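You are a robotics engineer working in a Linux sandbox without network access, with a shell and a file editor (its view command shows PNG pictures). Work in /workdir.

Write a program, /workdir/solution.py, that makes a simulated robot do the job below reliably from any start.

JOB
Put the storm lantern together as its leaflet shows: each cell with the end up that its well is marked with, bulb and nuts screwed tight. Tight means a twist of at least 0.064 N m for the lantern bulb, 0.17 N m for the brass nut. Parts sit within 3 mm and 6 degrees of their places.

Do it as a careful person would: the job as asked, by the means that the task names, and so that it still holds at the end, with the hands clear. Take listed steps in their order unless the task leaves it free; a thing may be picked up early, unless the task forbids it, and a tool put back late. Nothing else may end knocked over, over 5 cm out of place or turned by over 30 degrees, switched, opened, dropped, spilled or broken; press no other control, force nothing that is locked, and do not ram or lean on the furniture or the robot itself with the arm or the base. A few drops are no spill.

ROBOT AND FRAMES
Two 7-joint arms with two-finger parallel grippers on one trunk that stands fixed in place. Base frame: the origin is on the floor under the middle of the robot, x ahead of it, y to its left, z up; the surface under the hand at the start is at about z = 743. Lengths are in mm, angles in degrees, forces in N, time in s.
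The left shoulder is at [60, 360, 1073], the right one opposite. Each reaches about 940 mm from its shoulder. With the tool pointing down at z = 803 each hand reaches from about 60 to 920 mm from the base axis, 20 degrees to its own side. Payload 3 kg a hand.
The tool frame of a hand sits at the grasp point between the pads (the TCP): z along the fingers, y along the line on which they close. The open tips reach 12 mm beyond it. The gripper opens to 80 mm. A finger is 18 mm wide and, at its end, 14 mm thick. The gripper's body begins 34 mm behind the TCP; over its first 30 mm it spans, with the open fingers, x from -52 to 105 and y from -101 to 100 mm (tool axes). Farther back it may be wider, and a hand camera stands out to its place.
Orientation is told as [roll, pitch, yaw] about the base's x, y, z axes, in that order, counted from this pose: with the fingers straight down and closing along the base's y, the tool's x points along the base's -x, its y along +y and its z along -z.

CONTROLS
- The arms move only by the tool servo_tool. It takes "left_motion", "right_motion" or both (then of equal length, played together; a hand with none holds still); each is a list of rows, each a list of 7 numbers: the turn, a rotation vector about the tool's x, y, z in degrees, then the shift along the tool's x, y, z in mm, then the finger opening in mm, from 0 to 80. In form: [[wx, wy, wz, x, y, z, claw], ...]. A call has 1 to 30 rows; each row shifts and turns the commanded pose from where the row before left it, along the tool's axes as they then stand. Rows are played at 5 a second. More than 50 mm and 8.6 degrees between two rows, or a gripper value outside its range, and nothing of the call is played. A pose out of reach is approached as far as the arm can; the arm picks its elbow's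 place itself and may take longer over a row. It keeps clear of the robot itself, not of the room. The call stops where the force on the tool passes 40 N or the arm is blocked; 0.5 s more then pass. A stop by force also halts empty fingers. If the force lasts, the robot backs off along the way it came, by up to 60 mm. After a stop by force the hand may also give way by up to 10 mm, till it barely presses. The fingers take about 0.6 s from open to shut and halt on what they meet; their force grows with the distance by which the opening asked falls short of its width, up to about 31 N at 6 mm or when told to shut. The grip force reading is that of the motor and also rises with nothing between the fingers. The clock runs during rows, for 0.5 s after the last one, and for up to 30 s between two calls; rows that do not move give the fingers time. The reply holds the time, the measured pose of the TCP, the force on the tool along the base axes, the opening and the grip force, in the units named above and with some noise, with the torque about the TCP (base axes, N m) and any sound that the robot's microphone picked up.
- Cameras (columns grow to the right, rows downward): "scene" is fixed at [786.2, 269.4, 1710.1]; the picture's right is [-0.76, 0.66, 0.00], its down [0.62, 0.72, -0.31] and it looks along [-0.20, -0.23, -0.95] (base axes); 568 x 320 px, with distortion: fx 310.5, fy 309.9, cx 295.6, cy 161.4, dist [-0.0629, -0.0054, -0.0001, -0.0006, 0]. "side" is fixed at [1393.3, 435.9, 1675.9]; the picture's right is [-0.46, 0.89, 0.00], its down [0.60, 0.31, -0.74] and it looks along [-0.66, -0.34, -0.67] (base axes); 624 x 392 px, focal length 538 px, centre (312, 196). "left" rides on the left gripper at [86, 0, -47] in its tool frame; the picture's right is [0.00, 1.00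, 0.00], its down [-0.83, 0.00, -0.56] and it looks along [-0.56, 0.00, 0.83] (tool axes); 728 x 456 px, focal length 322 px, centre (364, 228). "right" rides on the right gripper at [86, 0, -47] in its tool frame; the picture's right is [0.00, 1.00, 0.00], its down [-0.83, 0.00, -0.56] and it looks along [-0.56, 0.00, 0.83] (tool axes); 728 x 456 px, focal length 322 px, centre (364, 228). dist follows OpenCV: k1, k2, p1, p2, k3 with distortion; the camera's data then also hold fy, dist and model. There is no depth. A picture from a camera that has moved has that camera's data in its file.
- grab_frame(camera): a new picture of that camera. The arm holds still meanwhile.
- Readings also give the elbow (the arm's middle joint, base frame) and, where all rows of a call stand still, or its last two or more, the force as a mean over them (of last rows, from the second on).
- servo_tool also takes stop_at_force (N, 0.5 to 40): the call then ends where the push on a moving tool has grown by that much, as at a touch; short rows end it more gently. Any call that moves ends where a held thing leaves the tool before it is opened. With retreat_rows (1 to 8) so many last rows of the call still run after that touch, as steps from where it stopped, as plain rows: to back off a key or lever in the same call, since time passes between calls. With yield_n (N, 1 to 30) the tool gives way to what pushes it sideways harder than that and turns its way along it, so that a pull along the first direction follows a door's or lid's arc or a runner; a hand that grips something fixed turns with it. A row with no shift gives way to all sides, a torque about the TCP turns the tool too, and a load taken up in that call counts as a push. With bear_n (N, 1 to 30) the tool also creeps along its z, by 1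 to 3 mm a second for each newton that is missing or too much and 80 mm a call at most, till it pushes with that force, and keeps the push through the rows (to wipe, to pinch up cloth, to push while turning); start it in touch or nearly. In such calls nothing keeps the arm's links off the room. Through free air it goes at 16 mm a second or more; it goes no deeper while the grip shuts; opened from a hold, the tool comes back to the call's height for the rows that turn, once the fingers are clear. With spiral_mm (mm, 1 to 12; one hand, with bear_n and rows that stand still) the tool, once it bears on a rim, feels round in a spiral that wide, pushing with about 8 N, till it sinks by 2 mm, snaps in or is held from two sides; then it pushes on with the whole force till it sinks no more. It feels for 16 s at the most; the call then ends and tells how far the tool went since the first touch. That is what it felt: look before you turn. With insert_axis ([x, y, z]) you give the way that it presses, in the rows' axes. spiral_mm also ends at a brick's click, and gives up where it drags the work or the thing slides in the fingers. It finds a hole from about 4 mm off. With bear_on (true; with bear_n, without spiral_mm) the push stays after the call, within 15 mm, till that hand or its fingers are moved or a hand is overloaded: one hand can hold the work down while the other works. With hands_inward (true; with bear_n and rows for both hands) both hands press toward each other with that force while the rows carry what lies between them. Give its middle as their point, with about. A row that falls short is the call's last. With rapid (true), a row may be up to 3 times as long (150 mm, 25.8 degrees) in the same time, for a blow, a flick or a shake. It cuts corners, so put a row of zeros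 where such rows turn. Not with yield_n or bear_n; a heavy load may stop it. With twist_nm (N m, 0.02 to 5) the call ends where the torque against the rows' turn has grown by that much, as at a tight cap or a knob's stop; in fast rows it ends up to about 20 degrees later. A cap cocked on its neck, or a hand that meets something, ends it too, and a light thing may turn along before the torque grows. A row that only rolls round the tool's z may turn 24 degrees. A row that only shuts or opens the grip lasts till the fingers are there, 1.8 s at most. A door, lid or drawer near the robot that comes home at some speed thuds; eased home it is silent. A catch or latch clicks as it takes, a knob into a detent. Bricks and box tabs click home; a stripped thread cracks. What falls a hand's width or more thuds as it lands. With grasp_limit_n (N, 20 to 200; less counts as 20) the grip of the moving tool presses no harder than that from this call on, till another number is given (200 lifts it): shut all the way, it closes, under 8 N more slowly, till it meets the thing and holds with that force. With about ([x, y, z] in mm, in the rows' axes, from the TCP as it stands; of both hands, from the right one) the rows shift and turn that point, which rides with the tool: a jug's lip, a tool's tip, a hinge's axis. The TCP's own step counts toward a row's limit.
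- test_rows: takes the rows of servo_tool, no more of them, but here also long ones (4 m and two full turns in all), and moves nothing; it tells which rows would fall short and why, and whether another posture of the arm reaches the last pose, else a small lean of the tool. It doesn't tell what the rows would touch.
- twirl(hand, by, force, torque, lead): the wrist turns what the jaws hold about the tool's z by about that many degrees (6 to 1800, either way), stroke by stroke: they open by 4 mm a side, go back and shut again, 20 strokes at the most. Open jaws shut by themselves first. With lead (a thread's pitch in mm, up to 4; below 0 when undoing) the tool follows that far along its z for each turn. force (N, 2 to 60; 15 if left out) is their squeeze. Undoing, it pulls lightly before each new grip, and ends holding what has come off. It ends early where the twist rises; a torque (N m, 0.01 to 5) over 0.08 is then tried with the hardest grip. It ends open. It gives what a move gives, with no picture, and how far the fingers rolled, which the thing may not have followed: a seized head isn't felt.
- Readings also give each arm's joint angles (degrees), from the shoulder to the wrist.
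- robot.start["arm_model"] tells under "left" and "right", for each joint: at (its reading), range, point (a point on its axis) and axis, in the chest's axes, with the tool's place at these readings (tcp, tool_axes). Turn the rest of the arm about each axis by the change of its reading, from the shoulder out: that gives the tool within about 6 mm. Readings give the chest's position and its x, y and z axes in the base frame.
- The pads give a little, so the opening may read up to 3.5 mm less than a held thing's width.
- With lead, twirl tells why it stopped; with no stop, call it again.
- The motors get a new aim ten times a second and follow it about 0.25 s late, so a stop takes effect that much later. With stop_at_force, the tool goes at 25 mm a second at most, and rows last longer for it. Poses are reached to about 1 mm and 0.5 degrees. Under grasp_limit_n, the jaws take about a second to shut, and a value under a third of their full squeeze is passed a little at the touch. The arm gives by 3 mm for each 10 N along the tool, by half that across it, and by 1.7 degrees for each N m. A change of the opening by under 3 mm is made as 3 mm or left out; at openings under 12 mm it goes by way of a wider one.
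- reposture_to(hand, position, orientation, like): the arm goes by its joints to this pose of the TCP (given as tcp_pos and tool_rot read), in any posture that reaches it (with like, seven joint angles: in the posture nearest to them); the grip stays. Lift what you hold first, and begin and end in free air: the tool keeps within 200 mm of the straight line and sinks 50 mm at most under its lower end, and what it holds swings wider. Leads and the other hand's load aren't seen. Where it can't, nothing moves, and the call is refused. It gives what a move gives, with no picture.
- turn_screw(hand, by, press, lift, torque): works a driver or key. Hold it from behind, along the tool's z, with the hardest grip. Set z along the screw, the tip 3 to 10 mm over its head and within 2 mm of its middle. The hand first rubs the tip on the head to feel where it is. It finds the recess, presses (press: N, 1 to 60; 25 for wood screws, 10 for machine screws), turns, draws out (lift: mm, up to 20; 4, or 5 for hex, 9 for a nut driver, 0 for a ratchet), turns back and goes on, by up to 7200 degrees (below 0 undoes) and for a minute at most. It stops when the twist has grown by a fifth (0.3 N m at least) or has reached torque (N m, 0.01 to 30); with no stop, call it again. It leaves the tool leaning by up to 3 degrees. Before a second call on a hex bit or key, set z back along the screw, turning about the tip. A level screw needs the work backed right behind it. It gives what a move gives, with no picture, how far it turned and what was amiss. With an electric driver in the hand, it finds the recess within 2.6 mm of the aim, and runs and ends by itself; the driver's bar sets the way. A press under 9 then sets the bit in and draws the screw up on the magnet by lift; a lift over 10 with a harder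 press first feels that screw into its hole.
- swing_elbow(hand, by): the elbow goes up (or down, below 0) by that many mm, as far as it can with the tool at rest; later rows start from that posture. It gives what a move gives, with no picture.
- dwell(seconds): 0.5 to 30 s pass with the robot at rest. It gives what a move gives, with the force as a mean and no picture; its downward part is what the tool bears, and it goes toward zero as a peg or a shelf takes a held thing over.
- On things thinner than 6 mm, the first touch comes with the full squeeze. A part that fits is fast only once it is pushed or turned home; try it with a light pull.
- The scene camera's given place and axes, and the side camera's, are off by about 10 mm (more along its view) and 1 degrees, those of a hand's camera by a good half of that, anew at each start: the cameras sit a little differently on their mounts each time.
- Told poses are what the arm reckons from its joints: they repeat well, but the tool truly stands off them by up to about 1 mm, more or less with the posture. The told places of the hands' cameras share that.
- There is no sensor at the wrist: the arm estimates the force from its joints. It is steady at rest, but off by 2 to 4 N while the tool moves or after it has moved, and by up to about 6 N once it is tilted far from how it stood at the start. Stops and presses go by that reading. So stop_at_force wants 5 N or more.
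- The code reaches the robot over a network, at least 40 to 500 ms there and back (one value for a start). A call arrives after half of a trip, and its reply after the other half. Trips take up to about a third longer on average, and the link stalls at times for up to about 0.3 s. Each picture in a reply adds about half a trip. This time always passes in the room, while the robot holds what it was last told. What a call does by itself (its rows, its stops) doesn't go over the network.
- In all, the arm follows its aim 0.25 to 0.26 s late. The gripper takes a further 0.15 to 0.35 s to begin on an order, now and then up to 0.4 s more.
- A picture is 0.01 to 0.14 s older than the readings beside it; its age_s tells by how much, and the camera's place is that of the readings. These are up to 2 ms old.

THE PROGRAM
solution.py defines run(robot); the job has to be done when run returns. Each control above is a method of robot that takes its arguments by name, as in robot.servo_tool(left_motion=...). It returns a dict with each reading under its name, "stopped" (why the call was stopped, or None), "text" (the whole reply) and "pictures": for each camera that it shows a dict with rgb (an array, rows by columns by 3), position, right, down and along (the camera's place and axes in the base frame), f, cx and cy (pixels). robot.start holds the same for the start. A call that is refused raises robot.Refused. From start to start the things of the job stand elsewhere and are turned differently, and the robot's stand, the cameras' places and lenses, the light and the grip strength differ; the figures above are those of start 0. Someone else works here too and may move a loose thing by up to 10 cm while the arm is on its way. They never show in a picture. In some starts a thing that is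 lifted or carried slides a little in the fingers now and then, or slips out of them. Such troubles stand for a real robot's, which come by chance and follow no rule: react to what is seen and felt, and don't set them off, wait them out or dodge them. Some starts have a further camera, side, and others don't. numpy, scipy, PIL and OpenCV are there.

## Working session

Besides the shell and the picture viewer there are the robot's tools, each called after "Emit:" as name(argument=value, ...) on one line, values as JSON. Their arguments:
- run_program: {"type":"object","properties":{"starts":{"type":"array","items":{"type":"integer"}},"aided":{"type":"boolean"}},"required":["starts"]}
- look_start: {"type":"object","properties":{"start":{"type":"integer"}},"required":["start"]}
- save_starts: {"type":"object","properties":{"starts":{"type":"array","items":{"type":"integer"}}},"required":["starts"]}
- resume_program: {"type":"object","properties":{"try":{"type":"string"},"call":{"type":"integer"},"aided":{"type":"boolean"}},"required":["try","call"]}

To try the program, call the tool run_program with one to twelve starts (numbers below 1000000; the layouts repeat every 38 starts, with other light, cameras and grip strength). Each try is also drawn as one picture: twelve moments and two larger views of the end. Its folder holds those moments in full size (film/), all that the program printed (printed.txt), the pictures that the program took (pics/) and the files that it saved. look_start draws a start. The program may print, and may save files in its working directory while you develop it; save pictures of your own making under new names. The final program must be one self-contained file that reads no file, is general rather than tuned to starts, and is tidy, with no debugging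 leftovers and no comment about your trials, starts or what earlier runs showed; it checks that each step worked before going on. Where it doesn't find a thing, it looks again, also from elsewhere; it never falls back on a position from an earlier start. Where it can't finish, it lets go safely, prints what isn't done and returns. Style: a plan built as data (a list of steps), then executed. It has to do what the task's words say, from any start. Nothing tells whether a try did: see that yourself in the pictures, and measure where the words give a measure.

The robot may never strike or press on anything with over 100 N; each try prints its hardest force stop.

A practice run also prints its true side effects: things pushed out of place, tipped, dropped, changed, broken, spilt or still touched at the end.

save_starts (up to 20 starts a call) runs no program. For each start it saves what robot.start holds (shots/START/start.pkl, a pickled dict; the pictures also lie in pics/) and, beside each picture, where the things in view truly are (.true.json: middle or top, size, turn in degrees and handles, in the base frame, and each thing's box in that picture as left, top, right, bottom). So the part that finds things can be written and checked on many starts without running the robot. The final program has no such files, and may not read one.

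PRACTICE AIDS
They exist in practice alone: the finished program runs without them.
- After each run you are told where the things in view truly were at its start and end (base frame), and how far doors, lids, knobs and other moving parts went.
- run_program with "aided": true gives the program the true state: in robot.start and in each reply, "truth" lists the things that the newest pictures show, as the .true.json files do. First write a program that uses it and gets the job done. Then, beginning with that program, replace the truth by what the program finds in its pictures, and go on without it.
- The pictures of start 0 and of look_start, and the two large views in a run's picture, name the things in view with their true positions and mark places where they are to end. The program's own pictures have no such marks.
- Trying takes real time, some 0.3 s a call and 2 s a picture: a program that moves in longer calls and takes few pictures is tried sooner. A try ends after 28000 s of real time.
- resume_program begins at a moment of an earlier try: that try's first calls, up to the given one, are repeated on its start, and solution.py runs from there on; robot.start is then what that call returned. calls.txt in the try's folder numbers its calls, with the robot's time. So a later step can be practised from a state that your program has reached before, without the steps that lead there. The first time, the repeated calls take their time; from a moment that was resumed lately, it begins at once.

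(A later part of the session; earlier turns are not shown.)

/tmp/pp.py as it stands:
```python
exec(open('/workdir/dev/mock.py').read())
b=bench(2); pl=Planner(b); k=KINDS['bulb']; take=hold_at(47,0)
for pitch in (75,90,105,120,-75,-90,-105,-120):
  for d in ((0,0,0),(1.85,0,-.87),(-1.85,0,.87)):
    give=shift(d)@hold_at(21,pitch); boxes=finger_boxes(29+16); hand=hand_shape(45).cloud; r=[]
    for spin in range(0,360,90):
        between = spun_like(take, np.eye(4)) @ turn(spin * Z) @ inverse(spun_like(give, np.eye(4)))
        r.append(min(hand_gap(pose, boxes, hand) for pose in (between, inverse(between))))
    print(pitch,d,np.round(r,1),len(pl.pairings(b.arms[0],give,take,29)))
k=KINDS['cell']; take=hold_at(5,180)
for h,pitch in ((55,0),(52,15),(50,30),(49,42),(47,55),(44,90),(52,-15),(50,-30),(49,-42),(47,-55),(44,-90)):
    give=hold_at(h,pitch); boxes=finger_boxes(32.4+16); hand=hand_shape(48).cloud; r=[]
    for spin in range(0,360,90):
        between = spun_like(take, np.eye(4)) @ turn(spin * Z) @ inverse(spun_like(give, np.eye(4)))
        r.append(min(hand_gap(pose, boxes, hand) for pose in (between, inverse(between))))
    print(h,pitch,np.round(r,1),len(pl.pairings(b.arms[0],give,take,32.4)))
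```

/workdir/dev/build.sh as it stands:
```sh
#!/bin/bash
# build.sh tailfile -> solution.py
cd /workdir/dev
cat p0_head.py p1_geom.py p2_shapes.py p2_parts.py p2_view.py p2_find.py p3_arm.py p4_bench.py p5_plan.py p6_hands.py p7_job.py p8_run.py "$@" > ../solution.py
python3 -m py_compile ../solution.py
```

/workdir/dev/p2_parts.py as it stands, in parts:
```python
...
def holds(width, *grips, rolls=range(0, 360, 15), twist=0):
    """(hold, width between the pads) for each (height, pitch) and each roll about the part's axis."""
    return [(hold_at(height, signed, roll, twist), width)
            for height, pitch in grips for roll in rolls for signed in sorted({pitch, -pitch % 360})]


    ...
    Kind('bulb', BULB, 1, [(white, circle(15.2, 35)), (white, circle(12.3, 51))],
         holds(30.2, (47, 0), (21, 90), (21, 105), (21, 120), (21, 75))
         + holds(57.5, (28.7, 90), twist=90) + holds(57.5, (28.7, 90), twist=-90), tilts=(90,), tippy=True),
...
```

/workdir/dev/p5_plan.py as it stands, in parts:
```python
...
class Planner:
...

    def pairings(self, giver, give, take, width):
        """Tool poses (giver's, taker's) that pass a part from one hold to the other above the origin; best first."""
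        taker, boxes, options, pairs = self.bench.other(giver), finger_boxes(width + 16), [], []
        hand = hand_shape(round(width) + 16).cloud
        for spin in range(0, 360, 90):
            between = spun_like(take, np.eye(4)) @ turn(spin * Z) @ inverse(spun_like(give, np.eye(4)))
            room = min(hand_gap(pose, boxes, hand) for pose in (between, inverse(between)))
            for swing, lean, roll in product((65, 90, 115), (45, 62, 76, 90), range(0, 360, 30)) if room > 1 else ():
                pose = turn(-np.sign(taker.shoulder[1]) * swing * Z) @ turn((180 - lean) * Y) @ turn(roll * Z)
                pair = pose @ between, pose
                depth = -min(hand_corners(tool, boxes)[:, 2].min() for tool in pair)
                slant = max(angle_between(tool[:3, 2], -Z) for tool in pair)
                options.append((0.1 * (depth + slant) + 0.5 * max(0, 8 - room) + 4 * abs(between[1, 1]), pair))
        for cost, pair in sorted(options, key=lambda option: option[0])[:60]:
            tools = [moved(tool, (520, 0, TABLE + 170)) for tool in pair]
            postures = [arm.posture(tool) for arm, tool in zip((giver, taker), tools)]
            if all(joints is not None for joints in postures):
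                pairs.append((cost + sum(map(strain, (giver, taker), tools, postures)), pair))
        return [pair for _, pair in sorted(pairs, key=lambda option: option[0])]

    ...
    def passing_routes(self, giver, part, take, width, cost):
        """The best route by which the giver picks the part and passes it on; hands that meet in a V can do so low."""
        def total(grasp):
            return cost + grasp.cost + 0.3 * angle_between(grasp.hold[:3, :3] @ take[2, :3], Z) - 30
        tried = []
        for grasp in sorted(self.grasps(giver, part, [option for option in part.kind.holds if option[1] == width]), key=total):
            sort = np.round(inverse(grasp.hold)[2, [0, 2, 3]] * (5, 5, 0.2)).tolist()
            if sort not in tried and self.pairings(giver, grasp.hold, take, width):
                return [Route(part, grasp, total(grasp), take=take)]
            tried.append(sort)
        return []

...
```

```bash
cd /workdir/dev; python3 - <<'E'
import re
s=open('p2_parts.py').read()
s=s.replace("holds(30.2, (47, 0), (21, 90), (21, 105), (21, 120), (21, 75))","holds(30.2, (47, 0), (19, 90), (19, 105), (19, 120), (19, 75))")
open('p2_parts.py','w').write(s)
s=open('p5_plan.py').read()
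s=s.replace("def pairings(self, giver, give, take, width):","def pairings(self, giver, give, take, width, least=0.3):")
s=s.replace("range(0, 360, 30)) if room > 1 else ():","range(0, 360, 30)) if room > least else ():")
s=s.replace("if sort not in tried and self.pairings(giver, grasp.hold, take, width):","if sort not in tried and self.pairings(giver, grasp.hold, take, width, 3):")
open('p5_plan.py','w').write(s)
E
sed -i 's/hold_at(21,pitch)/hold_at(19,pitch)/' /tmp/pp.py; python3 /tmp/pp.py | head -24; (python3 -u dry.py 1 2 29 > /tmp/d1.txt &  python3 -u dry.py 7 10 17 > /tmp/d2.txt; wait); cat /tmp/d1.txt /tmp/d2.txt | cut -c1-250; ./build.sh dbg.py deep.py
```

```text
75 (0, 0, 0) [0. 0. 0. 0.] 0
75 (1.85, 0, -0.87) [0. 0. 0. 0.] 0
75 (-1.85, 0, 0.87) [0. 0. 0. 0.] 0
90 (0, 0, 0) [0. 0. 0. 0.] 0
90 (1.85, 0, -0.87) [0. 0. 0. 0.] 0
90 (-1.85, 0, 0.87) [0. 0. 0. 0.] 0
105 (0, 0, 0) [3.7 0.  0.  0. ] 43
105 (1.85, 0, -0.87) [5.5 0.  0.  0. ] 43
105 (-1.85, 0, 0.87) [2.2 0.  0.  0. ] 43
120 (0, 0, 0) [1.8 0.  1.8 0. ] 53
120 (1.85, 0, -0.87) [2.9 0.  2.9 0. ] 53
120 (-1.85, 0, 0.87) [0.6 0.  0.6 0. ] 53
-75 (0, 0, 0) [0.  0.  2.3 0. ] 45
-75 (1.85, 0, -0.87) [0.  0.  0.6 0. ] 45
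-75 (-1.85, 0, 0.87) [0.4 0.  4.  0. ] 58
-90 (0, 0, 0) [5. 0. 5. 0.] 56
-90 (1.85, 0, -0.87) [3.1 0.  3.1 0. ] 56
-90 (-1.85, 0, 0.87) [6.8 0.  6.9 0. ] 56
-105 (0, 0, 0) [3.7 4.3 3.7 4.3] 47
-105 (1.85, 0, -0.87) [1.8 2.3 1.8 2.3] 46
-105 (-1.85, 0, 0.87) [5.7 6.3 5.7 6.3] 46
-120 (0, 0, 0) [ 1.8 14.7  1.8 14.7] 39
-120 (1.85, 0, -0.87) [ 0.  12.8  0.  12.8] 39
-120 (-1.85, 0, 0.87) [ 3.8 16.7  3.8 16.7] 39
start 1 The lantern is put together.
    t 1088 calls 554 cpu 21 ['cal5', 'cal5', '708 68.7 912.4 t118.0t104.0', '705.7 23.6 873.3 t117.0t118.0', '700.4 -32.4 819.9 t152.0t118.0']
start 2 The lantern is put together.
    t 1133 calls 569 cpu 22 ['cal5', 'cal5', '582.8 106.9 912.8 t123.3t104.0', '582.8 106.9 912.8 t123.3t104.0', 'lay bulb', '634.6 92.4 819.9 t152.0t118.0']
start 29 The lantern is put together.
    t 1106 calls 559 cpu 19 ['cal5', 'cal5', '660.7 -56.4 873.3 t110.9t118.0', '539.3 36.4 903.3 t117.0t118.0', '589.6 52.4 819.9 t152.0t118.0']
start 7 The lantern is put together.
    t 1122 calls 563 cpu 24 ['cal5', 'cal5', '492 108.7 942.4 t118.0t104.0', '525.7 103.6 903.3 t117.0t118.0', 'lay battery lid', '510 89.8 813.2 t135.0t135.0']
start 10 The lantern is put together.
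    t 1147 calls 575 cpu 31 ['cal5', 'cal5', '660.7 36.4 903.3 t117.0t118.0', '674.3 63.6 873.3 t117.0t118.0', 'lay globe', 'lay bulb', '634.4 92.6 820.1 t137.0t118.0']
start 17 The lantern is put together.
    t 1124 calls 556 cpu 18 ['cal5', 'cal5', '525.7 23.6 873.3 t117.0t118.0', '525.7 23.6 873.3 t117.0t118.0', '544.6 -32.4 819.9 t139.9t118.0']
```

Emit:
run_program(starts=[1,3,12,14,15,16,17,19,20,21,22,25], aided=true)

```text
start 1: the program ran to its end; ended at 1338 s after 824 calls; force stops 0; side effects: none; picture: runs/034_start1/film.png
truly, at the start (base frame, mm): lantern base middle [532.0, -87.0, 829.0], turned 92.0 degrees; lantern cell middle [818.0, 155.0, 774.0], turned 92.0 degrees; lantern cell middle [715.0, 118.0, 774.0], turned -175.0 degrees; lantern cell middle [741.0, 65.0, 774.0], turned -166.0 degrees; lantern cell middle [551.0, 87.0, 774.0], turned 150.0 degrees; battery lid middle [702.0, -57.0, 765.0], turned -155.0 degrees; reflector cone middle [479.0, 29.0, 751.0], turned -166.0 degrees; lantern globe middle [294.0, 105.0, 781.0], turned 111.0 degrees; lantern hood middle [349.0, -99.0, 770.0], turned 27.0 degrees; lantern bulb middle [379.0, 52.0, 758.0], turned 134.0 degrees; brass nut middle [641.0, 127.0, 751.0], turned -113.0 degrees; brass nut middle [642.0, 78.0, 751.0], turned -119.0 degrees; storm lantern leaflet middle [490.0, -384.0, 873.0], turned 178.0 degrees; large tier middle [907.0, 97.0, 756.0], turned 180.0 degrees; largest tier middle [915.0, -123.0, 756.0], turned 180.0 degrees
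truly, at the end (base frame, mm): lantern base middle [532.0, -87.0, 829.0], turned 92.0 degrees; lantern cell middle [509.0, -111.0, 780.0], turned -15.0 degrees; lantern cell middle [555.0, -110.0, 780.0], turned -27.0 degrees; lantern cell middle [555.0, -63.0, 780.0], turned 24.0 degrees; lantern cell middle [508.0, -65.0, 780.0], turned -144.0 degrees; battery lid middle [532.0, -87.0, 813.0], turned -88.0 degrees; reflector cone middle [532.0, -88.0, 825.0], turned -127.0 degrees; lantern globe middle [532.0, -88.0, 855.0], turned 52.0 degrees; lantern hood middle [532.0, -88.0, 914.0], turned 92.0 degrees; lantern bulb middle [532.0, -87.0, 850.0], turned 137.0 degrees; brass nut middle [530.0, -25.0, 906.0], turned -92.0 degrees; brass nut middle [534.0, -149.0, 906.0], turned -152.0 degrees; spinner crank middle [700.0, -564.0, 1028.0], turned to 0.0 degrees (shut 0.0, open 360.0); storm lantern leaflet middle [490.0, -384.0, 873.0], turned 178.0 degrees
truly, parts that move: spinner crank turns from 0 (shut) to 360 (open) degrees: 0 at the start, 0 to 0 on the way, 0 at the end
The lantern is put together.
real 2547 cpu 61

start 3: the program ran to its end; ended at 1445 s after 850 calls; force stops 0; side effects: none; picture: runs/034_start3/film.png
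truly, at the start (base frame, mm): lantern base middle [501.0, -126.0, 829.0], turned -180.0 degrees; lantern cell middle [784.0, 84.0, 774.0], turned 7.0 degrees; lantern cell middle [693.0, 158.0, 774.0], turned 93.0 degrees; lantern cell middle [784.0, 0.0, 774.0], turned -164.0 degrees; lantern cell middle [598.0, 105.0, 774.0], turned 138.0 degrees; battery lid middle [755.0, -151.0, 765.0], turned 102.0 degrees; reflector cone middle [662.0, 21.0, 751.0], turned -79.0 degrees; lantern globe middle [319.0, 31.0, 781.0], turned -12.0 degrees; lantern hood middle [330.0, -150.0, 770.0], turned 65.0 degrees; lantern bulb middle [408.0, 88.0, 758.0], turned -135.0 degrees; brass nut middle [414.0, -17.0, 751.0], turned 113.0 degrees; brass nut middle [295.0, 161.0, 751.0], turned 96.0 degrees; storm lantern leaflet middle [536.0, -383.0, 873.0], turned 173.0 degrees; salad oil bottle middle [880.0, -570.0, 999.0], turned 80.0 degrees
truly, at the end (base frame, mm): lantern base middle [473.0, -111.0, 829.0], turned -157.0 degrees; lantern cell middle [443.0, -98.0, 780.0], turned -26.0 degrees; lantern cell middle [461.0, -142.0, 780.0], turned 69.0 degrees; lantern cell middle [503.0, -124.0, 780.0], turned 157.0 degrees; lantern cell middle [485.0, -80.0, 780.0], turned -34.0 degrees; battery lid middle [473.0, -111.0, 813.0], turned 23.0 degrees; reflector cone middle [474.0, -111.0, 825.0], turned 95.0 degrees; lantern globe middle [474.0, -111.0, 855.0], turned -154.0 degrees; lantern hood middle [473.0, -111.0, 914.0], turned 23.0 degrees; lantern bulb middle [473.0, -111.0, 850.0], turned -104.0 degrees; brass nut middle [530.0, -87.0, 906.0], turned 32.0 degrees; brass nut middle [416.0, -135.0, 906.0], turned -50.0 degrees; spinner crank middle [700.0, -564.0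, 1028.0], turned to 0.0 degrees (shut 0.0, open 360.0); storm lantern leaflet middle [536.0, -383.0, 873.0], turned 173.0 degrees
truly, parts that move: spinner crank turns from 0 (shut) to 360 (open) degrees: 0 at the start, 0 to 0 on the way, 0 at the end
Trouble as I put in a cell with its minus end up: the left arm stopped in row 4 (left hand): the held thing left the tool; the commanded pose is now the measured one.
Trouble as I screw the second nut tight: the fingers shut to 0 mm where the brass nut should be.
Trouble as I screw the second nut tight: the lantern does not show where it stood.
The lantern is put together.
real 2959 cpu 69

start 12: the program ran to its end; ended at 1575 s after 939 calls; force stops 0; side effects: none; picture: runs/034_start12/film.png
truly, at the start (base frame, mm): lantern base middle [595.0, -105.0, 829.0], turned -79.0 degrees; lantern cell middle [754.0, 96.0, 774.0], turned 81.0 degrees; lantern cell middle [784.0, 180.0, 772.0], turned 158.0 degrees; lantern cell middle [839.0, -17.0, 774.0], turned -52.0 degrees; lantern cell middle [695.0, 38.0, 774.0], turned 155.0 degrees; battery lid middle [733.0, -102.0, 765.0], turned -99.0 degrees; reflector cone middle [485.0, -72.0, 751.0], turned 130.0 degrees; lantern globe middle [332.0, 32.0, 781.0], turned 156.0 degrees; lantern hood middle [355.0, -119.0, 770.0], turned 68.0 degrees; lantern bulb middle [536.0, 101.0, 758.0], turned -166.0 degrees; brass nut middle [459.0, 79.0, 751.0], turned -27.0 degrees; brass nut middle [256.0, 9.0, 751.0], turned 169.0 degrees; storm lantern leaflet middle [613.0, -380.0, 873.0], turned -173.0 degrees; spinner crank middle [700.0, -564.0, 1028.0], turned to 0.0 degrees (shut 0.0, open 360.0); lid middle [880.0, -570.0, 1093.0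], turned 80.0 degrees; salad oil bottle middle [880.0, -570.0, 999.0], turned 80.0 degrees
truly, at the end (base frame, mm): lantern base middle [594.0, -103.0, 829.0], turned -80.0 degrees; lantern cell middle [621.0, -123.0, 780.0], turned 176.0 degrees; lantern cell middle [613.0, -77.0, 780.0], turned 141.0 degrees; lantern cell middle [575.0, -130.0, 780.0], turned 108.0 degrees; lantern cell middle [568.0, -84.0, 780.0], turned 65.0 degrees; battery lid middle [594.0, -104.0, 813.0], turned 100.0 degrees; reflector cone middle [594.0, -103.0, 825.0], turned 141.0 degrees; lantern globe middle [594.0, -104.0, 855.0], turned 172.0 degrees; lantern hood middle [595.0, -103.0, 914.0], turned 100.0 degrees; lantern bulb middle [594.0, -104.0, 850.0], turned -33.0 degrees; brass nut middle [584.0, -42.0, 906.0], turned 55.0 degrees; brass nut middle [605.0, -164.0, 906.0], turned 75.0 degrees; spinner crank middle [700.0, -564.0, 1028.0], turned to 0.0 degrees (shut 0.0, open 360.0)
truly, parts that move: spinner crank turns from 0 (shut) to 360 (open) degrees: 0 at the start, 0 to 0 on the way, 0 at the end
Trouble as I put on the battery lid: the right arm stopped in row 4 (right hand): the held thing left the tool; the commanded pose is now the measured one.
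Trouble as I put on the globe: the right arm stopped (right hand): the held thing left the tool; the commanded pose is now the measured one.
The lantern is put together.
real 3245 cpu 65

start 14: the program ran to its end; ended at 1322 s after 818 calls; force stops 0; side effects: none; picture: runs/034_start14/film.png
truly, at the start (base frame, mm): lantern base middle [581.0, -74.0, 829.0], turned -112.0 degrees; lantern cell middle [836.0, 110.0, 774.0], turned -180.0 degrees; lantern cell middle [613.0, 88.0, 774.0], turned -147.0 degrees; lantern cell middle [853.0, 44.0, 774.0], turned -80.0 degrees; lantern cell middle [740.0, 26.0, 774.0], turned 89.0 degrees; battery lid middle [759.0, -103.0, 765.0], turned -12.0 degrees; reflector cone middle [718.0, 90.0, 751.0], turned -46.0 degrees; lantern globe middle [346.0, 103.0, 781.0], turned -179.0 degrees; lantern hood middle [403.0, -123.0, 770.0], turned -112.0 degrees; lantern bulb middle [442.0, 33.0, 758.0], turned -124.0 degrees; brass nut middle [345.0, 8.0, 751.0], turned 38.0 degrees; brass nut middle [555.0, 73.0, 751.0], turned 49.0 degrees; storm lantern leaflet middle [618.0, -382.0, 873.0], turned 180.0 degrees; spinner crank middle [750.0, -564.0, 1028.0], turned to 0.0 degrees (shut 0.0, open 360.0); salad oil bottle middle [930.0, -570.0, 999.0], turned 80.0 degrees; lid middle [930.0, -570.0, 1093.0], turned 80.0 degrees
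truly, at the end (base frame, mm): lantern base middle [582.0, -79.0, 829.0], turned -114.0 degrees; lantern cell middle [551.0, -91.0, 780.0], turned -124.0 degrees; lantern cell middle [570.0, -48.0, 780.0], turned 59.0 degrees; lantern cell middle [613.0, -67.0, 780.0], turned -118.0 degrees; lantern cell middle [594.0, -109.0, 780.0], turned 105.0 degrees; battery lid middle [583.0, -78.0, 813.0], turned 66.0 degrees; reflector cone middle [583.0, -78.0, 825.0], turned 111.0 degrees; lantern globe middle [583.0, -78.0, 855.0], turned 123.0 degrees; lantern hood middle [582.0, -78.0, 914.0], turned -114.0 degrees; lantern bulb middle [583.0, -78.0, 850.0], turned -72.0 degrees; brass nut middle [607.0, -22.0, 906.0], turned 49.0 degrees; brass nut middle [557.0, -136.0, 906.0], turned 27.0 degrees
truly, parts that move: spinner crank turns from 0 (shut) to 360 (open) degrees: 0 at the start, 0 to 0 on the way, 0 at the end
The lantern is put together.
real 2626 cpu 60

start 15: the program ran to its end; ended at 1374 s after 758 calls; force stops 0; side effects: none; picture: runs/034_start15/film.png
truly, at the start (base frame, mm): lantern base middle [577.0, -18.0, 829.0], turned -112.0 degrees; lantern cell middle [777.0, 202.0, 774.0], turned -177.0 degrees; lantern cell middle [690.0, 71.0, 774.0], turned 128.0 degrees; lantern cell middle [828.0, 62.0, 774.0], turned -10.0 degrees; lantern cell middle [787.0, 144.0, 774.0], turned 91.0 degrees; battery lid middle [742.0, -23.0, 765.0], turned 180.0 degrees; reflector cone middle [622.0, 147.0, 751.0], turned -111.0 degrees; lantern globe middle [424.0, -82.0, 781.0], turned 140.0 degrees; lantern hood middle [367.0, 61.0, 770.0], turned 149.0 degrees; lantern bulb middle [245.0, 17.0, 758.0], turned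 -91.0 degrees; brass nut middle [568.0, 212.0, 751.0], turned 155.0 degrees; brass nut middle [445.0, 182.0, 751.0], turned 97.0 degrees; storm lantern leaflet middle [574.0, -290.0, 873.0], turned 175.0 degrees; spinner crank middle [700.0, -514.0, 1028.0], turned to 0.0 degrees (shut 0.0, open 360.0); salad oil bottle middle [880.0, -520.0, 999.0], turned 80.0 degrees
truly, at the end (base frame, mm): lantern base middle [577.0, -16.0, 829.0], turned -112.0 degrees; lantern cell middle [590.0, -47.0, 780.0], turned 140.0 degrees; lantern cell middle [564.0, 14.0, 780.0], turned 7.0 degrees; lantern cell middle [547.0, -29.0, 780.0], turned -7.0 degrees; lantern cell middle [607.0, -4.0, 780.0], turned 77.0 degrees; battery lid middle [577.0, -17.0, 813.0], turned -111.0 degrees; reflector cone middle [577.0, -16.0, 825.0], turned 19.0 degrees; lantern globe middle [577.0, -17.0, 855.0], turned 178.0 degrees; lantern hood middle [577.0, -16.0, 914.0], turned 68.0 degrees; lantern bulb middle [577.0, -17.0, 850.0], turned -58.0 degrees; brass nut middle [600.0, 41.0, 906.0], turned 54.0 degrees; brass nut middle [554.0, -74.0, 906.0], turned 78.0 degrees; spinner crank middle [700.0, -514.0, 1028.0], turned to 0.0 degrees (shut 0.0, open 360.0)
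truly, parts that move: spinner crank turns from 0 (shut) to 360 (open) degrees: 0 at the start, 0 to 0 on the way, 0 at the end
The lantern is put together.
real 2635 cpu 65

start 16: the program ran to its end; ended at 1465 s after 773 calls; force stops 0; side effects: none; picture: runs/034_start16/film.png
truly, at the start (base frame, mm): lantern base middle [604.0, -49.0, 829.0], turned 117.0 degrees; lantern cell middle [754.0, 96.0, 774.0], turned 112.0 degrees; lantern cell middle [649.0, 223.0, 773.0], turned -84.0 degrees; lantern cell middle [790.0, 8.0, 774.0], turned -132.0 degrees; lantern cell middle [671.0, 78.0, 774.0], turned 104.0 degrees; battery lid middle [770.0, -112.0, 765.0], turned -94.0 degrees; reflector cone middle [817.0, 182.0, 751.0], turned 71.0 degrees; lantern globe middle [367.0, 121.0, 781.0], turned -177.0 degrees; lantern hood middle [411.0, -81.0, 770.0], turned -80.0 degrees; lantern bulb middle [470.0, 113.0, 758.0], turned -159.0 degrees; brass nut middle [570.0, 105.0, 751.0], turned -157.0 degrees; brass nut middle [453.0, 38.0, 751.0], turned 63.0 degrees; storm lantern leaflet middle [603.0, -338.0, 873.0], turned 177.0 degrees; spinner crank middle [750.0, -514.0, 1028.0], turned to 0.0 degrees (shut 0.0, open 360.0)
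truly, at the end (base frame, mm): lantern base middle [604.0, -48.0, 829.0], turned 115.0 degrees; lantern cell middle [634.0, -58.0, 780.0], turned 173.0 degrees; lantern cell middle [615.0, -17.0, 780.0], turned 39.0 degrees; lantern cell middle [592.0, -78.0, 780.0], turned 148.0 degrees; lantern cell middle [573.0, -37.0, 780.0], turned 151.0 degrees; battery lid middle [604.0, -48.0, 813.0], turned -64.0 degrees; reflector cone middle [604.0, -48.0, 825.0], turned -69.0 degrees; lantern globe middle [604.0, -48.0, 855.0], turned -131.0 degrees; lantern hood middle [604.0, -47.0, 914.0], turned -65.0 degrees; lantern bulb middle [604.0, -48.0, 850.0], turned -13.0 degrees; brass nut middle [630.0, -104.0, 906.0], turned 68.0 degrees; brass nut middle [577.0, 8.0, 906.0], turned 65.0 degrees; spinner crank middle [750.0, -514.0, 1028.0], turned to 0.0 degrees (shut 0.0, open 360.0)
truly, parts that move: spinner crank turns from 0 (shut) to 360 (open) degrees: 0 at the start, 0 to 0 on the way, 0 at the end
The lantern is put together.
real 2711 cpu 59

start 17: the program ran to its end; ended at 1674 s after 908 calls; force stops 0; side effects: none; picture: runs/034_start17/film.png
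truly, at the start (base frame, mm): lantern base middle [585.0, -164.0, 829.0], turned -22.0 degrees; lantern cell middle [816.0, 41.0, 774.0], turned 171.0 degrees; lantern cell middle [740.0, 155.0, 774.0], turned 116.0 degrees; lantern cell middle [823.0, -26.0, 774.0], turned -150.0 degrees; lantern cell middle [644.0, 0.0, 774.0], turned 14.0 degrees; battery lid middle [765.0, -163.0, 765.0], turned 173.0 degrees; reflector cone middle [712.0, 87.0, 751.0], turned 112.0 degrees; lantern globe middle [341.0, 77.0, 781.0], turned 155.0 degrees; lantern hood middle [393.0, -69.0, 770.0], turned -136.0 degrees; lantern bulb middle [503.0, 62.0, 758.0], turned 31.0 degrees; brass nut middle [523.0, 142.0, 751.0], turned 173.0 degrees; brass nut middle [571.0, 9.0, 751.0], turned -143.0 degrees; storm lantern leaflet middle [561.0, -361.0, 873.0], turned 177.0 degrees; salad oil bottle middle [930.0, -570.0, 999.0], turned 80.0 degrees
truly, at the end (base frame, mm): lantern base middle [585.0, -164.0, 829.0], turned -24.0 degrees; lantern cell middle [573.0, -133.0, 780.0], turned 95.0 degrees; lantern cell middle [616.0, -153.0, 780.0], turned -126.0 degrees; lantern cell middle [597.0, -195.0, 780.0], turned 70.0 degrees; lantern cell middle [555.0, -176.0, 780.0], turned -25.0 degrees; battery lid middle [585.0, -164.0, 813.0], turned -24.0 degrees; reflector cone middle [584.0, -164.0, 825.0], turned -124.0 degrees; lantern globe middle [585.0, -164.0, 855.0], turned 10.0 degrees; lantern hood middle [585.0, -163.0, 914.0], turned -24.0 degrees; lantern bulb middle [585.0, -164.0, 850.0], turned -150.0 degrees; brass nut middle [642.0, -189.0, 906.0], turned -125.0 degrees; brass nut middle [528.0, -139.0, 906.0], turned -96.0 degrees
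Trouble as I put in a cell with its plus end up: the right arm stopped in row 4 (right hand): the held thing left the tool; the commanded pose is now the measured one.
Trouble as I put in a cell with its minus end up: the right arm stopped in row 4 (right hand): the held thing left the tool; the commanded pose is now the measured one.
The lantern is put together.
real 3002 cpu 84

start 19: the program ran to its end; ended at 1363 s after 806 calls; force stops 0; side effects: none; picture: runs/034_start19/film.png
truly, at the start (base frame, mm): lantern base middle [590.0, -167.0, 829.0], turned 93.0 degrees; lantern cell middle [810.0, 58.0, 774.0], turned -173.0 degrees; lantern cell middle [685.0, 71.0, 774.0], turned 87.0 degrees; lantern cell middle [844.0, -18.0, 774.0], turned 32.0 degrees; lantern cell middle [709.0, -212.0, 774.0], turned 149.0 degrees; battery lid middle [792.0, -123.0, 765.0], turned 180.0 degrees; reflector cone middle [734.0, -2.0, 751.0], turned 57.0 degrees; lantern globe middle [501.0, 20.0, 781.0], turned 120.0 degrees; lantern hood middle [348.0, -79.0, 770.0], turned 147.0 degrees; lantern bulb middle [601.0, 10.0, 758.0], turned 22.0 degrees; brass nut middle [438.0, 109.0, 751.0], turned -116.0 degrees; brass nut middle [336.0, 49.0, 751.0], turned 115.0 degrees; storm lantern leaflet middle [656.0, -434.0, 873.0], turned -178.0 degrees; salad spinner middle [750.0, -773.0, 980.0], turned 90.0 degrees; spinner basket middle [750.0, -780.0, 967.0], turned to 0.0 degrees (shut 0.0, open 360.0)
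truly, at the end (base frame, mm): lantern base middle [591.0, -169.0, 829.0], turned 90.0 degrees; lantern cell middle [614.0, -146.0, 780.0], turned 58.0 degrees; lantern cell middle [568.0, -145.0, 780.0], turned -16.0 degrees; lantern cell middle [567.0, -191.0, 780.0], turned -28.0 degrees; lantern cell middle [614.0, -192.0, 780.0], turned 166.0 degrees; battery lid middle [591.0, -168.0, 813.0], turned -90.0 degrees; reflector cone middle [592.0, -167.0, 825.0], turned 1.0 degrees; lantern globe middle [591.0, -167.0, 855.0], turned 165.0 degrees; lantern hood middle [591.0, -168.0, 914.0], turned -90.0 degrees; lantern bulb middle [591.0, -168.0, 850.0], turned -37.0 degrees; brass nut middle [591.0, -107.0, 906.0], turned -93.0 degrees; brass nut middle [591.0, -231.0, 906.0], turned 44.0 degrees
truly, parts that move: spinner basket turns from 0 (shut) to 360 (open) degrees: 0 at the start, 0 to 0 on the way, 0 at the end
The lantern is put together.
real 2769 cpu 61

start 20: the program ran to its end; ended at 1404 s after 770 calls; force stops 0; side effects: none; picture: runs/034_start20/film.png
truly, at the start (base frame, mm): lantern base middle [620.0, -68.0, 829.0], turned -23.0 degrees; lantern cell middle [840.0, 262.0, 774.0], turned 77.0 degrees; lantern cell middle [662.0, 211.0, 774.0], turned -171.0 degrees; lantern cell middle [746.0, 169.0, 774.0], turned 173.0 degrees; lantern cell middle [606.0, 122.0, 774.0], turned 13.0 degrees; battery lid middle [801.0, 77.0, 765.0], turned 3.0 degrees; reflector cone middle [763.0, 243.0, 751.0], turned 86.0 degrees; lantern globe middle [407.0, 209.0, 781.0], turned 28.0 degrees; lantern hood middle [437.0, -47.0, 770.0], turned -76.0 degrees; lantern bulb middle [477.0, 121.0, 758.0], turned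 -59.0 degrees; brass nut middle [606.0, 263.0, 751.0], turned -100.0 degrees; brass nut middle [555.0, 61.0, 751.0], turned 163.0 degrees; storm lantern leaflet middle [626.0, -282.0, 873.0], turned 179.0 degrees; spinner crank middle [800.0, -464.0, 1028.0], turned to 0.0 degrees (shut 0.0, open 360.0); lid middle [980.0, -470.0, 1093.0], turned 80.0 degrees; spinner lid middle [800.0, -630.0, 1073.0], turned -90.0 degrees
truly, at the end (base frame, mm): lantern base middle [620.0, -68.0, 829.0], turned -24.0 degrees; lantern cell middle [632.0, -99.0, 780.0], turned 88.0 degrees; lantern cell middle [651.0, -57.0, 780.0], turned -22.0 degrees; lantern cell middle [609.0, -38.0, 780.0], turned 78.0 degrees; lantern cell middle [590.0, -80.0, 780.0], turned 47.0 degrees; battery lid middle [620.0, -69.0, 813.0], turned -24.0 degrees; reflector cone middle [621.0, -69.0, 825.0], turned 61.0 degrees; lantern globe middle [621.0, -69.0, 855.0], turned -21.0 degrees; lantern hood middle [621.0, -68.0, 914.0], turned 156.0 degrees; lantern bulb middle [620.0, -69.0, 850.0], turned 30.0 degrees; brass nut middle [563.0, -43.0, 906.0], turned -148.0 degrees; brass nut middle [677.0, -93.0, 906.0], turned -135.0 degrees
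truly, parts that move: spinner crank turns from 0 (shut) to 360 (open) degrees: 0 at the start, 0 to 0 on the way, 0 at the end
The lantern is put together.
real 2801 cpu 56

start 21: the program ran to its end; ended at 1445 s after 829 calls; force stops 0; side effects: none; picture: runs/034_start21/film.png
truly, at the start (base frame, mm): lantern base middle [617.0, -53.0, 829.0], turned 46.0 degrees; lantern cell middle [778.0, 58.0, 774.0], turned 164.0 degrees; lantern cell middle [430.0, 20.0, 774.0], turned 125.0 degrees; lantern cell middle [764.0, -6.0, 774.0], turned 147.0 degrees; lantern cell middle [799.0, -99.0, 774.0], turned -9.0 degrees; battery lid middle [792.0, -196.0, 765.0], turned 176.0 degrees; reflector cone middle [624.0, 88.0, 751.0], turned 33.0 degrees; lantern globe middle [352.0, 23.0, 781.0], turned 173.0 degrees; lantern hood middle [369.0, -145.0, 770.0], turned 77.0 degrees; lantern bulb middle [388.0, 104.0, 758.0], turned 59.0 degrees; brass nut middle [485.0, 20.0, 751.0], turned -179.0 degrees; brass nut middle [473.0, -216.0, 751.0], turned 166.0 degrees; storm lantern leaflet middle [660.0, -409.0, 873.0], turned 177.0 degrees; spinner crank middle [750.0, -614.0, 1028.0], turned to 0.0 degrees (shut 0.0, open 360.0)
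truly, at the end (base frame, mm): lantern base middle [618.0, -52.0, 829.0], turned 45.0 degrees; lantern cell middle [618.0, -85.0, 780.0], turned 170.0 degrees; lantern cell middle [618.0, -20.0, 780.0], turned 146.0 degrees; lantern cell middle [585.0, -52.0, 780.0], turned 113.0 degrees; lantern cell middle [651.0, -52.0, 780.0], turned 74.0 degrees; battery lid middle [618.0, -53.0, 813.0], turned -134.0 degrees; reflector cone middle [618.0, -52.0, 825.0], turned -14.0 degrees; lantern globe middle [618.0, -52.0, 855.0], turned 164.0 degrees; lantern hood middle [618.0, -52.0, 914.0], turned -135.0 degrees; lantern bulb middle [618.0, -53.0, 850.0], turned 94.0 degrees; brass nut middle [574.0, -96.0, 906.0], turned -148.0 degrees; brass nut middle [661.0, -8.0, 906.0], turned -55.0 degrees
truly, parts that move: spinner crank turns from 0 (shut) to 360 (open) degrees: 0 at the start, 0 to 0 on the way, 0 at the end
The lantern is put together.
real 2806 cpu 96

start 22: the program ran to its end; ended at 1395 s after 817 calls; force stops 0; side effects: none; picture: runs/034_start22/film.png
truly, at the start (base frame, mm): lantern base middle [543.0, -173.0, 829.0], turned 143.0 degrees; lantern cell middle [821.0, 43.0, 774.0], turned -24.0 degrees; lantern cell middle [684.0, 110.0, 774.0], turned 170.0 degrees; lantern cell middle [750.0, 53.0, 774.0], turned 145.0 degrees; lantern cell middle [708.0, -63.0, 774.0], turned 98.0 degrees; battery lid middle [747.0, -192.0, 765.0], turned 77.0 degrees; reflector cone middle [684.0, 2.0, 751.0], turned -173.0 degrees; lantern globe middle [413.0, 55.0, 781.0], turned -106.0 degrees; lantern hood middle [357.0, -100.0, 770.0], turned 20.0 degrees; lantern bulb middle [559.0, -18.0, 758.0], turned -115.0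 degrees; brass nut middle [556.0, 59.0, 751.0], turned -1.0 degrees; brass nut middle [491.0, 9.0, 751.0], turned -147.0 degrees; storm lantern leaflet middle [602.0, -428.0, 873.0], turned 173.0 degrees; spinner crank middle [750.0, -614.0, 1028.0], turned to 0.0 degrees (shut 0.0, open 360.0)
truly, at the end (base frame, mm): lantern base middle [544.0, -174.0, 829.0], turned 141.0 degrees; lantern cell middle [547.0, -207.0, 780.0], turned 127.0 degrees; lantern cell middle [577.0, -170.0, 780.0], turned -60.0 degrees; lantern cell middle [541.0, -141.0, 780.0], turned 137.0 degrees; lantern cell middle [512.0, -178.0, 780.0], turned 50.0 degrees; battery lid middle [544.0, -173.0, 813.0], turned -38.0 degrees; reflector cone middle [543.0, -173.0, 825.0], turned -74.0 degrees; lantern globe middle [543.0, -173.0, 855.0], turned 91.0 degrees; lantern hood middle [544.0, -173.0, 914.0], turned -39.0 degrees; lantern bulb middle [544.0, -173.0, 850.0], turned 16.0 degrees; brass nut middle [592.0, -213.0, 906.0], turned 41.0 degrees; brass nut middle [495.0, -135.0, 906.0], turned 8.0 degrees
truly, parts that move: spinner crank turns from 0 (shut) to 360 (open) degrees: 0 at the start, 0 to 0 on the way, 0 at the end
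Trouble as I set the first nut on its rod: the brass nut does not get down to its thread.
The lantern is put together.
real 2775 cpu 68

start 25: the program ran to its end; ended at 1850 s after 1083 calls; force stops 0; side effects: none; picture: runs/034_start25/film.png
truly, at the start (base frame, mm): lantern base middle [556.0, -149.0, 829.0], turned 86.0 degrees; lantern cell middle [827.0, 107.0, 774.0], turned -4.0 degrees; lantern cell middle [531.0, 53.0, 774.0], turned 22.0 degrees; lantern cell middle [834.0, -43.0, 774.0], turned 116.0 degrees; lantern cell middle [736.0, -129.0, 774.0], turned 171.0 degrees; battery lid middle [775.0, -229.0, 765.0], turned 10.0 degrees; reflector cone middle [715.0, -12.0, 751.0], turned -16.0 degrees; lantern globe middle [505.0, -21.0, 781.0], turned 107.0 degrees; lantern hood middle [358.0, 8.0, 770.0], turned -26.0 degrees; lantern bulb middle [402.0, -170.0, 758.0], turned 83.0 degrees; brass nut middle [568.0, 123.0, 749.0], turned -83.0 degrees; brass nut middle [589.0, -20.0, 751.0], turned 7.0 degrees; storm lantern leaflet middle [683.0, -438.0, 873.0], turned -179.0 degrees; spinner crank middle [750.0, -614.0, 1028.0], turned to 0.0 degrees (shut 0.0, open 360.0)
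truly, at the end (base frame, mm): lantern base middle [557.0, -146.0, 829.0], turned 84.0 degrees; lantern cell middle [583.0, -126.0, 780.0], turned -102.0 degrees; lantern cell middle [537.0, -121.0, 780.0], turned -114.0 degrees; lantern cell middle [531.0, -166.0, 780.0], turned 106.0 degrees; lantern cell middle [578.0, -171.0, 780.0], turned -114.0 degrees; battery lid middle [557.0, -147.0, 813.0], turned 84.0 degrees; reflector cone middle [558.0, -146.0, 825.0], turned -125.0 degrees; lantern globe middle [557.0, -147.0, 855.0], turned 133.0 degrees; lantern hood middle [558.0, -146.0, 914.0], turned 84.0 degrees; lantern bulb middle [557.0, -147.0, 850.0], turned -133.0 degrees; brass nut middle [551.0, -208.0, 906.0], turned -128.0 degrees; brass nut middle [564.0, -84.0, 906.0], turned 6.0 degrees
truly, parts that move: spinner crank turns from 0 (shut) to 360 (open) degrees: 0 at the start, 0 to 0 on the way, 0 at the end
Trouble as I put on the globe: the right arm stopped in row 6 (right hand): the held thing left the tool; the commanded pose is now the measured one.
Trouble as I check that the second nut is still tight: the brass nut does not come tight.
Trouble as I check that the second nut is still tight: the brass nut does not come tight.
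The lantern is put together.
real 4023 cpu 71
```

```bash
cd /workdir/runs; for s in 3; do echo == $s; awk '/STEP set the first nut/{f=1} f' 034_start$s/log.txt | grep -v "went\|regard\|pick look" | sed 's/stopped in row \([0-9]*\) ([a-z]* hand): the torque grew by the amoun[t ]*/STOP\1 /' | cut -c1-230; done
```

```text
== 3
836 #110 STEP set the first nut on its rod k14 call 483
836 #110 route brass nut left [413.1 -16.8 743.0|t1.3 y0.0] 11.81 24.2 False False
856 #112 closed brass nut 24.1 28.6 [-0.8 -0.1  1. ]
867 #114 lantern [0.06 0.36 0.85] [501.3 -124.5 744.3|t0.3 y0.9] 0.73 4
868 #115 lantern [ 0.02 -0.06 -0.81] [501.3 -124.6 743.5|t0.3 y0.9] 0.73 4
872 #116 lantern [ 0.05 -0.06  0.11] [501.4 -124.6 743.6|t0.3 y1.0] 0.71 4
876 #116 down 10.5 stopped in row 9 (left hand):  14.63 [-0.7 -0.7  1.7]
879 #116 run on 5.53 [0.5 0.6 1.7] None
880 #116 STEP run the first nut down k15 call 509
885 #116 stroke 128 128.85 0.38 None 0.36 [-0.39 -0.73 26.71] [ 1.4 -3.4  0.6] 24.1 
892 #116 stroke 128 127.75 0.38 None 0.71 [ 0.81 -0.45 26.81] [ 3.6 -2.3  0.8] 24.1 
902 #116 stroke 128 128.65 0.38 None 1.07 [ 0.44  1.35 25.7 ] [-1.8  2.6  1.3] 23.7 
910 #116 stroke 128 128.25 0.38 None 1.43 [ 0.93  0.44 25.8 ] [-2.   2.3  2.2] 23.7 
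918 #116 stroke 128 128.15 0.38 None 1.78 [ 1.03  0.24 26.2 ] [1.2 1.8 2.4] 24.1 
926 #116 stroke 128 128.25 0.38 None 2.14 [ 0.94  0.94 24.9 ] [1.3 2.  1.2] 24.1 
935 #116 stroke 128 128.25 0.38 None 2.49 [ 1.04  0.83 24.8 ] [ 3.2 -1.2  0.8] 23.7 
944 #116 stroke 128 128.35 0.38 None 2.85 [ 0.73  0.34 25.2 ] [ 2.3 -0.2  1.8] 23.7 
950 #116 stroke 128 127.85 0.38 None 3.21 [ 1.42 -0.27 24.51] [ 5.2 -1.6  2.4] 24.1 
960 #116 stroke 128 127.65 0.38 None 3.56 [ 1.54  0.92 24.6 ] [4.3 0.3 1.9] 23.7 
969 #116 stroke 128 128.35 0.38 None 3.92 [ 1.55  1.32 23.8 ] [ 2.9 -0.4  1.6] 23.7 
979 #116 stroke 128 128.25 0.38 None 4.27 [ 1.84  0.61 22.8 ] [1.  1.2 1.3] 24.1 
988 #116 stroke 128 127.55 0.38 None 4.63 [ 2.03  0.31 22.6 ] [ 4.4 -1.6  1.9] 24.1 
996 #116 stroke 128 128.06 0.38 None 4.98 [ 1.95  1.31 22.3 ] [5.9 1.6 0.7] 23.7 
1005 #116 stroke 128 128.45 0.38 None 5.34 [ 2.15  1.   21.9 ] [3.4 1.8 0.9] 23.7 
1014 #116 stroke 93.28 92.95 0.38 None 5.6 [ 1.94  0.9  21.7 ] [ 4.8 -2.4  1.5] 24.1 
1018 #117 lantern [2.46 1.66 0.06] [503.8 -122.9 743.7|t0.0 y-0.2] 0.83 11
1018 #117 inspect brass nut 0.7 0.7 0.95
1018 #117 STEP set the second nut on its rod k16 call 591
1018 #117 route brass nut right [294.7 161.5 743.6|t0.4 y-0.0] 17.72 24.2 False False
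1044 #119 closed brass nut 23.7 29.1 [ 2.1 -0.8  3.1]
1050 #121 lantern [ 1.28 -0.05  0.33] [505.1 -123.0 744.0|t0.1 y-0.3] 0.57 4
1051 #122 lantern [ 1.1   0.24 -0.24] [506.2 -122.8 743.8|t0.2 y-0.1] 0.6 4
1054 #123 lantern [ 0.17  0.08 -0.29] [506.3 -122.7 743.5|t0.2 y0.0] 0.6 4
1059 #123 down 10.5 None 11.25 [1.7 1.3 3.5]
1063 #123 run on 5.74 [ 0.8 -0.8  4.5] None
1064 #123 STEP screw the second nut tight k17 call 616
1070 #123 stroke 128 128.52 0.38 None 0.36 [-1.41 -0.44 26.74] [-2.3  0.5  1.7] 23.7 
1079 #123 stroke 128 127.72 0.38 None 0.71 [-1.82 -0.33 25.35] [-3.4 -0.9  0.4] 24.1 
1089 #123 stroke 128 127.92 0.38 None 1.07 [-2.02 -0.33 25.25] [-3.6 -1.2  3.3] 24.1 
1098 #123 stroke 128 128.02 0.38 None 1.42 [-1.72  0.47 24.85] [-2.8  1.9  2.1] 23.7 
1104 #123 short right [0.06 0.46 0.93] [ 0.07  0.01 -0.32] [ 23.2  -2.1   8.6 146.1   0.4  36.1 -32.2] [ 31.8   -2.16   0.   145.98  -0.35  36.19 -31.96] 0]]
1109 #123 stroke 128 127.92 0.38 None 1.78 [-1.42 -0.53 24.84] [-2.8  0.4 -2. ] 23.7 
1118 #123 stroke 128 128.42 0.38 None 2.13 [-1.62  0.47 24.85] [-4.1  1.8  0.7] 24.1 
1127 #123 stroke 128 128.12 0.38 None 2.49 [-1.32 -0.63 24.84] [-7.4  0.1  2.9] 23.7 
1134 #123 short right [-0.44  0.96  0.07] [ 0.07 -0.29 -0.12] [ 2.030e+01 -1.900e+00  1.140e+01  1.458e+02  1.000e-01  3.640e+01
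 -3.220e+01] [ 31.8   -2.02   0.   146.01  -0.35  36.01 -31.96] 0]]
1139 #123 stroke 128 127.92 0.38 None 2.85 [-2.32 -0.13 23.65] [-5.3  0.3  1.7] 23.7 
1148 #123 stroke 128 128.02 0.38 None 3.2 [-0.72 -0.73 23.64] [-4.6  0.   0.8] 23.7 
1157 #123 stroke 128 128.22 0.38 None 3.56 [-0.72 -1.03 23.54] [-3.3 -0.9 -0.3] 23.7 
1167 #123 stroke 128 127.62 0.38 None 3.91 [-1.42 -0.33 22.54] [-8.3  1.8  5.4] 23.7 
1173 #123 short right [-0.74 -0.64 -0.46] [-0.03 -0.09  0.08] [ 18.4  -1.8  13.4 145.9   0.2  35.9 -32.5] [ 31.8   -1.83   0.   146.05  -0.35  35.78 -31.96] 01, 0.0001, 1.0]]
1179 #123 stroke 128 128.12 0.38 None 4.27 [-2.000e-02 -4.300e-01  2.344e+01] [-3.1  0.5  0. ] 23.7 
1185 #123 short right [-1.04 -0.64 -2.11] [-0.53  0.01 -0.02] [ 18.3  -2.1  13.7 146.   -0.3  35.8 -31.9] [ 31.8   -1.78   0.   146.06  -0.35  35.72 -31.96] 002, 1.0]]
1188 #123 TROUBLE the fingers shut to 0 mm where the brass nut should be @ shut_on:1475 < stroke:1843 < screw:1861 < tighten:1872 < attempt:1961
1204 #124 lantern lost 0.09
1204 #124 TROUBLE the lantern does not show where it stood @ sight_lantern:1119 < rise_seen:1744 < look_in:1763 < recover:1771 < attempt:1960
1218 #127 seek lantern 0.6 [475.1 -109.8 743.0|t0.2 y24.2]
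1231 #128 lantern [-1.26  0.42  0.61] [473.8 -109.9 743.6|t0.2 y24.2] 0.74 4
1231 #128 inspect brass nut 0.71 2.13 0.89
1234 #129 lantern [-0.06  0.14  0.11] [473.7 -109.8 743.7|t0.2 y24.1] 0.73 4
1235 #130 lantern [-0.05 -0.13  0.04] [473.7 -109.9 743.7|t0.2 y24.1] 0.74 4
1238 #131 lantern [-0.1  -0.01 -0.1 ] [473.6 -110.0 743.6|t0.3 y24.2] 0.73 4
1246 #131 stroke 128 128.75 0.38 None 4.63 [ 1.00e-02 -5.20e-01  2.29e+01] [ 1.5 -3.6  1.7] 24.1 
1254 #131 stroke 128 128.45 0.38 None 4.98 [-0.45 -0.1  22.6 ] [-2.   3.5  1. ] 23.7 
1260 #131 short left [ 0.56  0.67 -0.38] [-0.03 -0.01 -0.05] [ 53.2  21.3   1.  113.1  -0.2  45.9 -37.6] [ 54.1   21.25   0.   113.14   0.31  45.77 -37.96] 0]]
1265 #131 stroke 128 128.25 0.38 None 5.34 [-0.33  0.18 22.3 ] [-2.4  0.7  1. ] 23.7 
1271 #131 stroke 93.98 94.15 0.38 None 5.6 [-0.04 -0.17 22.3 ] [ 1.5 -3.1  2.8] 24.1 
1285 #132 stroke 110 109.95 0.3 None 5.91 [-0.36  0.08 21.9 ] [ 0.2 -0.3  1.3] 24.1 [('base', -156.0, 829.0, 0), ('bulb', -103.0, 850.0, 0), (' nut', 146.0, 906.0, 0), (' nut', -22.0, 907.0, 0)]
1298 #133 stroke 110 109.75 0.3 None 6.21 [-0.6   0.3  21.89] [-3.5  0.5  2.4] 23.7 [('base', -156.0, 829.0, 0), ('bulb', -103.0, 850.0, 0), (' nut', 146.0, 906.0, 0), (' nut', -130.0, 906.0, 0)]
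1308 #134 stroke 110 55.05 0.3 STOP15 6.36 [-0.29  0.49 21.2 ] [-1.2 -0.3  3.4] 23.7 [('base', -156.0, 829.0, 0), ('bulb', -103.0, 850.0, 0), (' nut', 146.0, 906.0, 0), (' nut', 174.0, 906.0, 0)]
1323 #135 stroke 110 109.95 0.3 None 6.67 [-0.79 -0.38 20.69] [-2.2 -3.4  0.9] 24.1 [('base', -156.0, 829.0, 0), ('bulb', -103.0, 850.0, 0), (' nut', 147.0, 906.0, 0), (' nut', 64.0, 906.0, 0)]
1335 #136 stroke 110 109.45 0.3 None 6.97 [-0.12 -0.13 20.3 ] [-0.3 -1.2  1.7] 23.7 [('base', -157.0, 829.0, 0), ('bulb', -104.0, 850.0, 0), (' nut', 146.0, 906.0, 0), (' nut', -37.0, 906.0, 0)]
1342 #137 stroke 110 6.05 0.22 STOP3 6.99 [-2.65  0.34 20.49] [0.2 0.9 0.1] 24.1 [('base', -157.0, 829.0, 0), ('bulb', -104.0, 850.0, 0), (' nut', 147.0, 906.0, 0), (' nut', -44.0, 906.0, 0)]
1348 #138 stroke 110 5.45 0.22 STOP3 7.01 [-2.13  0.77 20.49] [-0.2  0.3  0.8] 23.7 [('base', -157.0, 829.0, 0), ('bulb', -104.0, 850.0, 0), (' nut', 147.0, 906.0, 0), (' nut', -50.0, 906.0, 0)]
1351 #139 lantern [-0.98 -0.26  0.05] [472.8 -110.6 743.7|t0.0 y23.2] 0.69 4
1351 #139 inspect brass nut 0.65 -0.43 0.89
1351 #139 STEP screw the first nut tight k18 call 781
1361 #140 lantern [1.08 0.08 0.33] [473.8 -110.1 744.0|t0.1 y23.4] 0.7 4
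1364 #141 lantern [ 0.03  0.1  -0.15] [473.8 -110.0 743.9|t0.1 y23.4] 0.7 4
1368 #142 lantern [0.15 0.09 0.04] [473.9 -109.9 743.9|t0.1 y23.4] 0.68 4
1385 #143 stroke 110 109.74 0.3 STOP30 5.9 [-0.37 -0.86 22.37] [ 1.4 -0.3  1.4] 23.3 [('base', -157.0, 829.0, 0), ('bulb', -104.0, 850.0, 0), (' nut', 54.0, 906.0, 0), (' nut', -50.0, 906.0, 0)]
1393 #144 stroke 110 38.64 0.3 STOP12 6.01 [ 0.03  0.06 21.37] [0.6 0.  2.2] 23.7 [('base', -157.0, 829.0, 0), ('bulb', -104.0, 850.0, 0), (' nut', 35.0, 906.0, 0), (' nut', -50.0, 906.0, 0)]
1399 #145 stroke 110 9.64 0.3 STOP4 6.04 [-0.22  0.49 21.67] [2.  1.3 1.5] 23.7 [('base', -157.0, 829.0, 0), ('bulb', -104.0, 850.0, 0), (' nut', 33.0, 906.0, 0), (' nut', -50.0, 906.0, 0)]
1404 #146 stroke 110 10.84 0.3 STOP5 6.07 [-1.000e-02  7.300e-01  2.157e+01] [0.8 0.5 0.8] 23.7 [('base', -157.0, 829.0, 0), ('bulb', -104.0, 850.0, 0), (' nut', 32.0, 906.0, 0), (' nut', -50.0, 906.0, 0)]
1408 #147 lantern [ 0.7   0.46 -0.44] [474.3 -109.2 743.5|t0.4 y23.2] 0.6 4
1408 #147 inspect brass nut 0.73 0.49 0.83
1408 #147 STEP check that the second nut is still tight k19 call 819
1418 #148 lantern [-2.06 -0.79  0.04] [472.7 -110.7 743.5|t0.1 y23.1] 0.69 4
1421 #149 lantern [-0.34 -0.06  0.03] [472.4 -110.9 743.5|t0.3 y22.8] 0.74 4
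1423 #150 lantern [-0.21  0.14  0.01] [472.2 -110.9 743.5|t0.3 y22.7] 0.71 4
1430 #151 stroke 110 3.33 0.22 STOP2 7.01 [-0.43  0.04 21.  ] [-0.9  1.2  3.9] 23.7 [('base', -157.0, 829.0, 0), ('bulb', -104.0, 850.0, 0), (' nut', 32.0, 906.0, 0), (' nut', -50.0, 906.0, 0)]
1434 #152 stroke 110 1.93 0.22 STOP2 7.02 [-0.55 -0.24 21.1 ] [ 1.1 -0.3  1. ] 23.7 [('base', -157.0, 829.0, 0), ('bulb', -104.0, 850.0, 0), (' nut', 32.0, 906.0, 0), (' nut', -50.0, 906.0, 0)]
1438 #153 lantern [ 0.06 -0.02 -0.1 ] [472.3 -110.8 743.4|t0.3 y22.6] 0.69 4
1438 #153 inspect brass nut 0.67 -0.22 0.89
```

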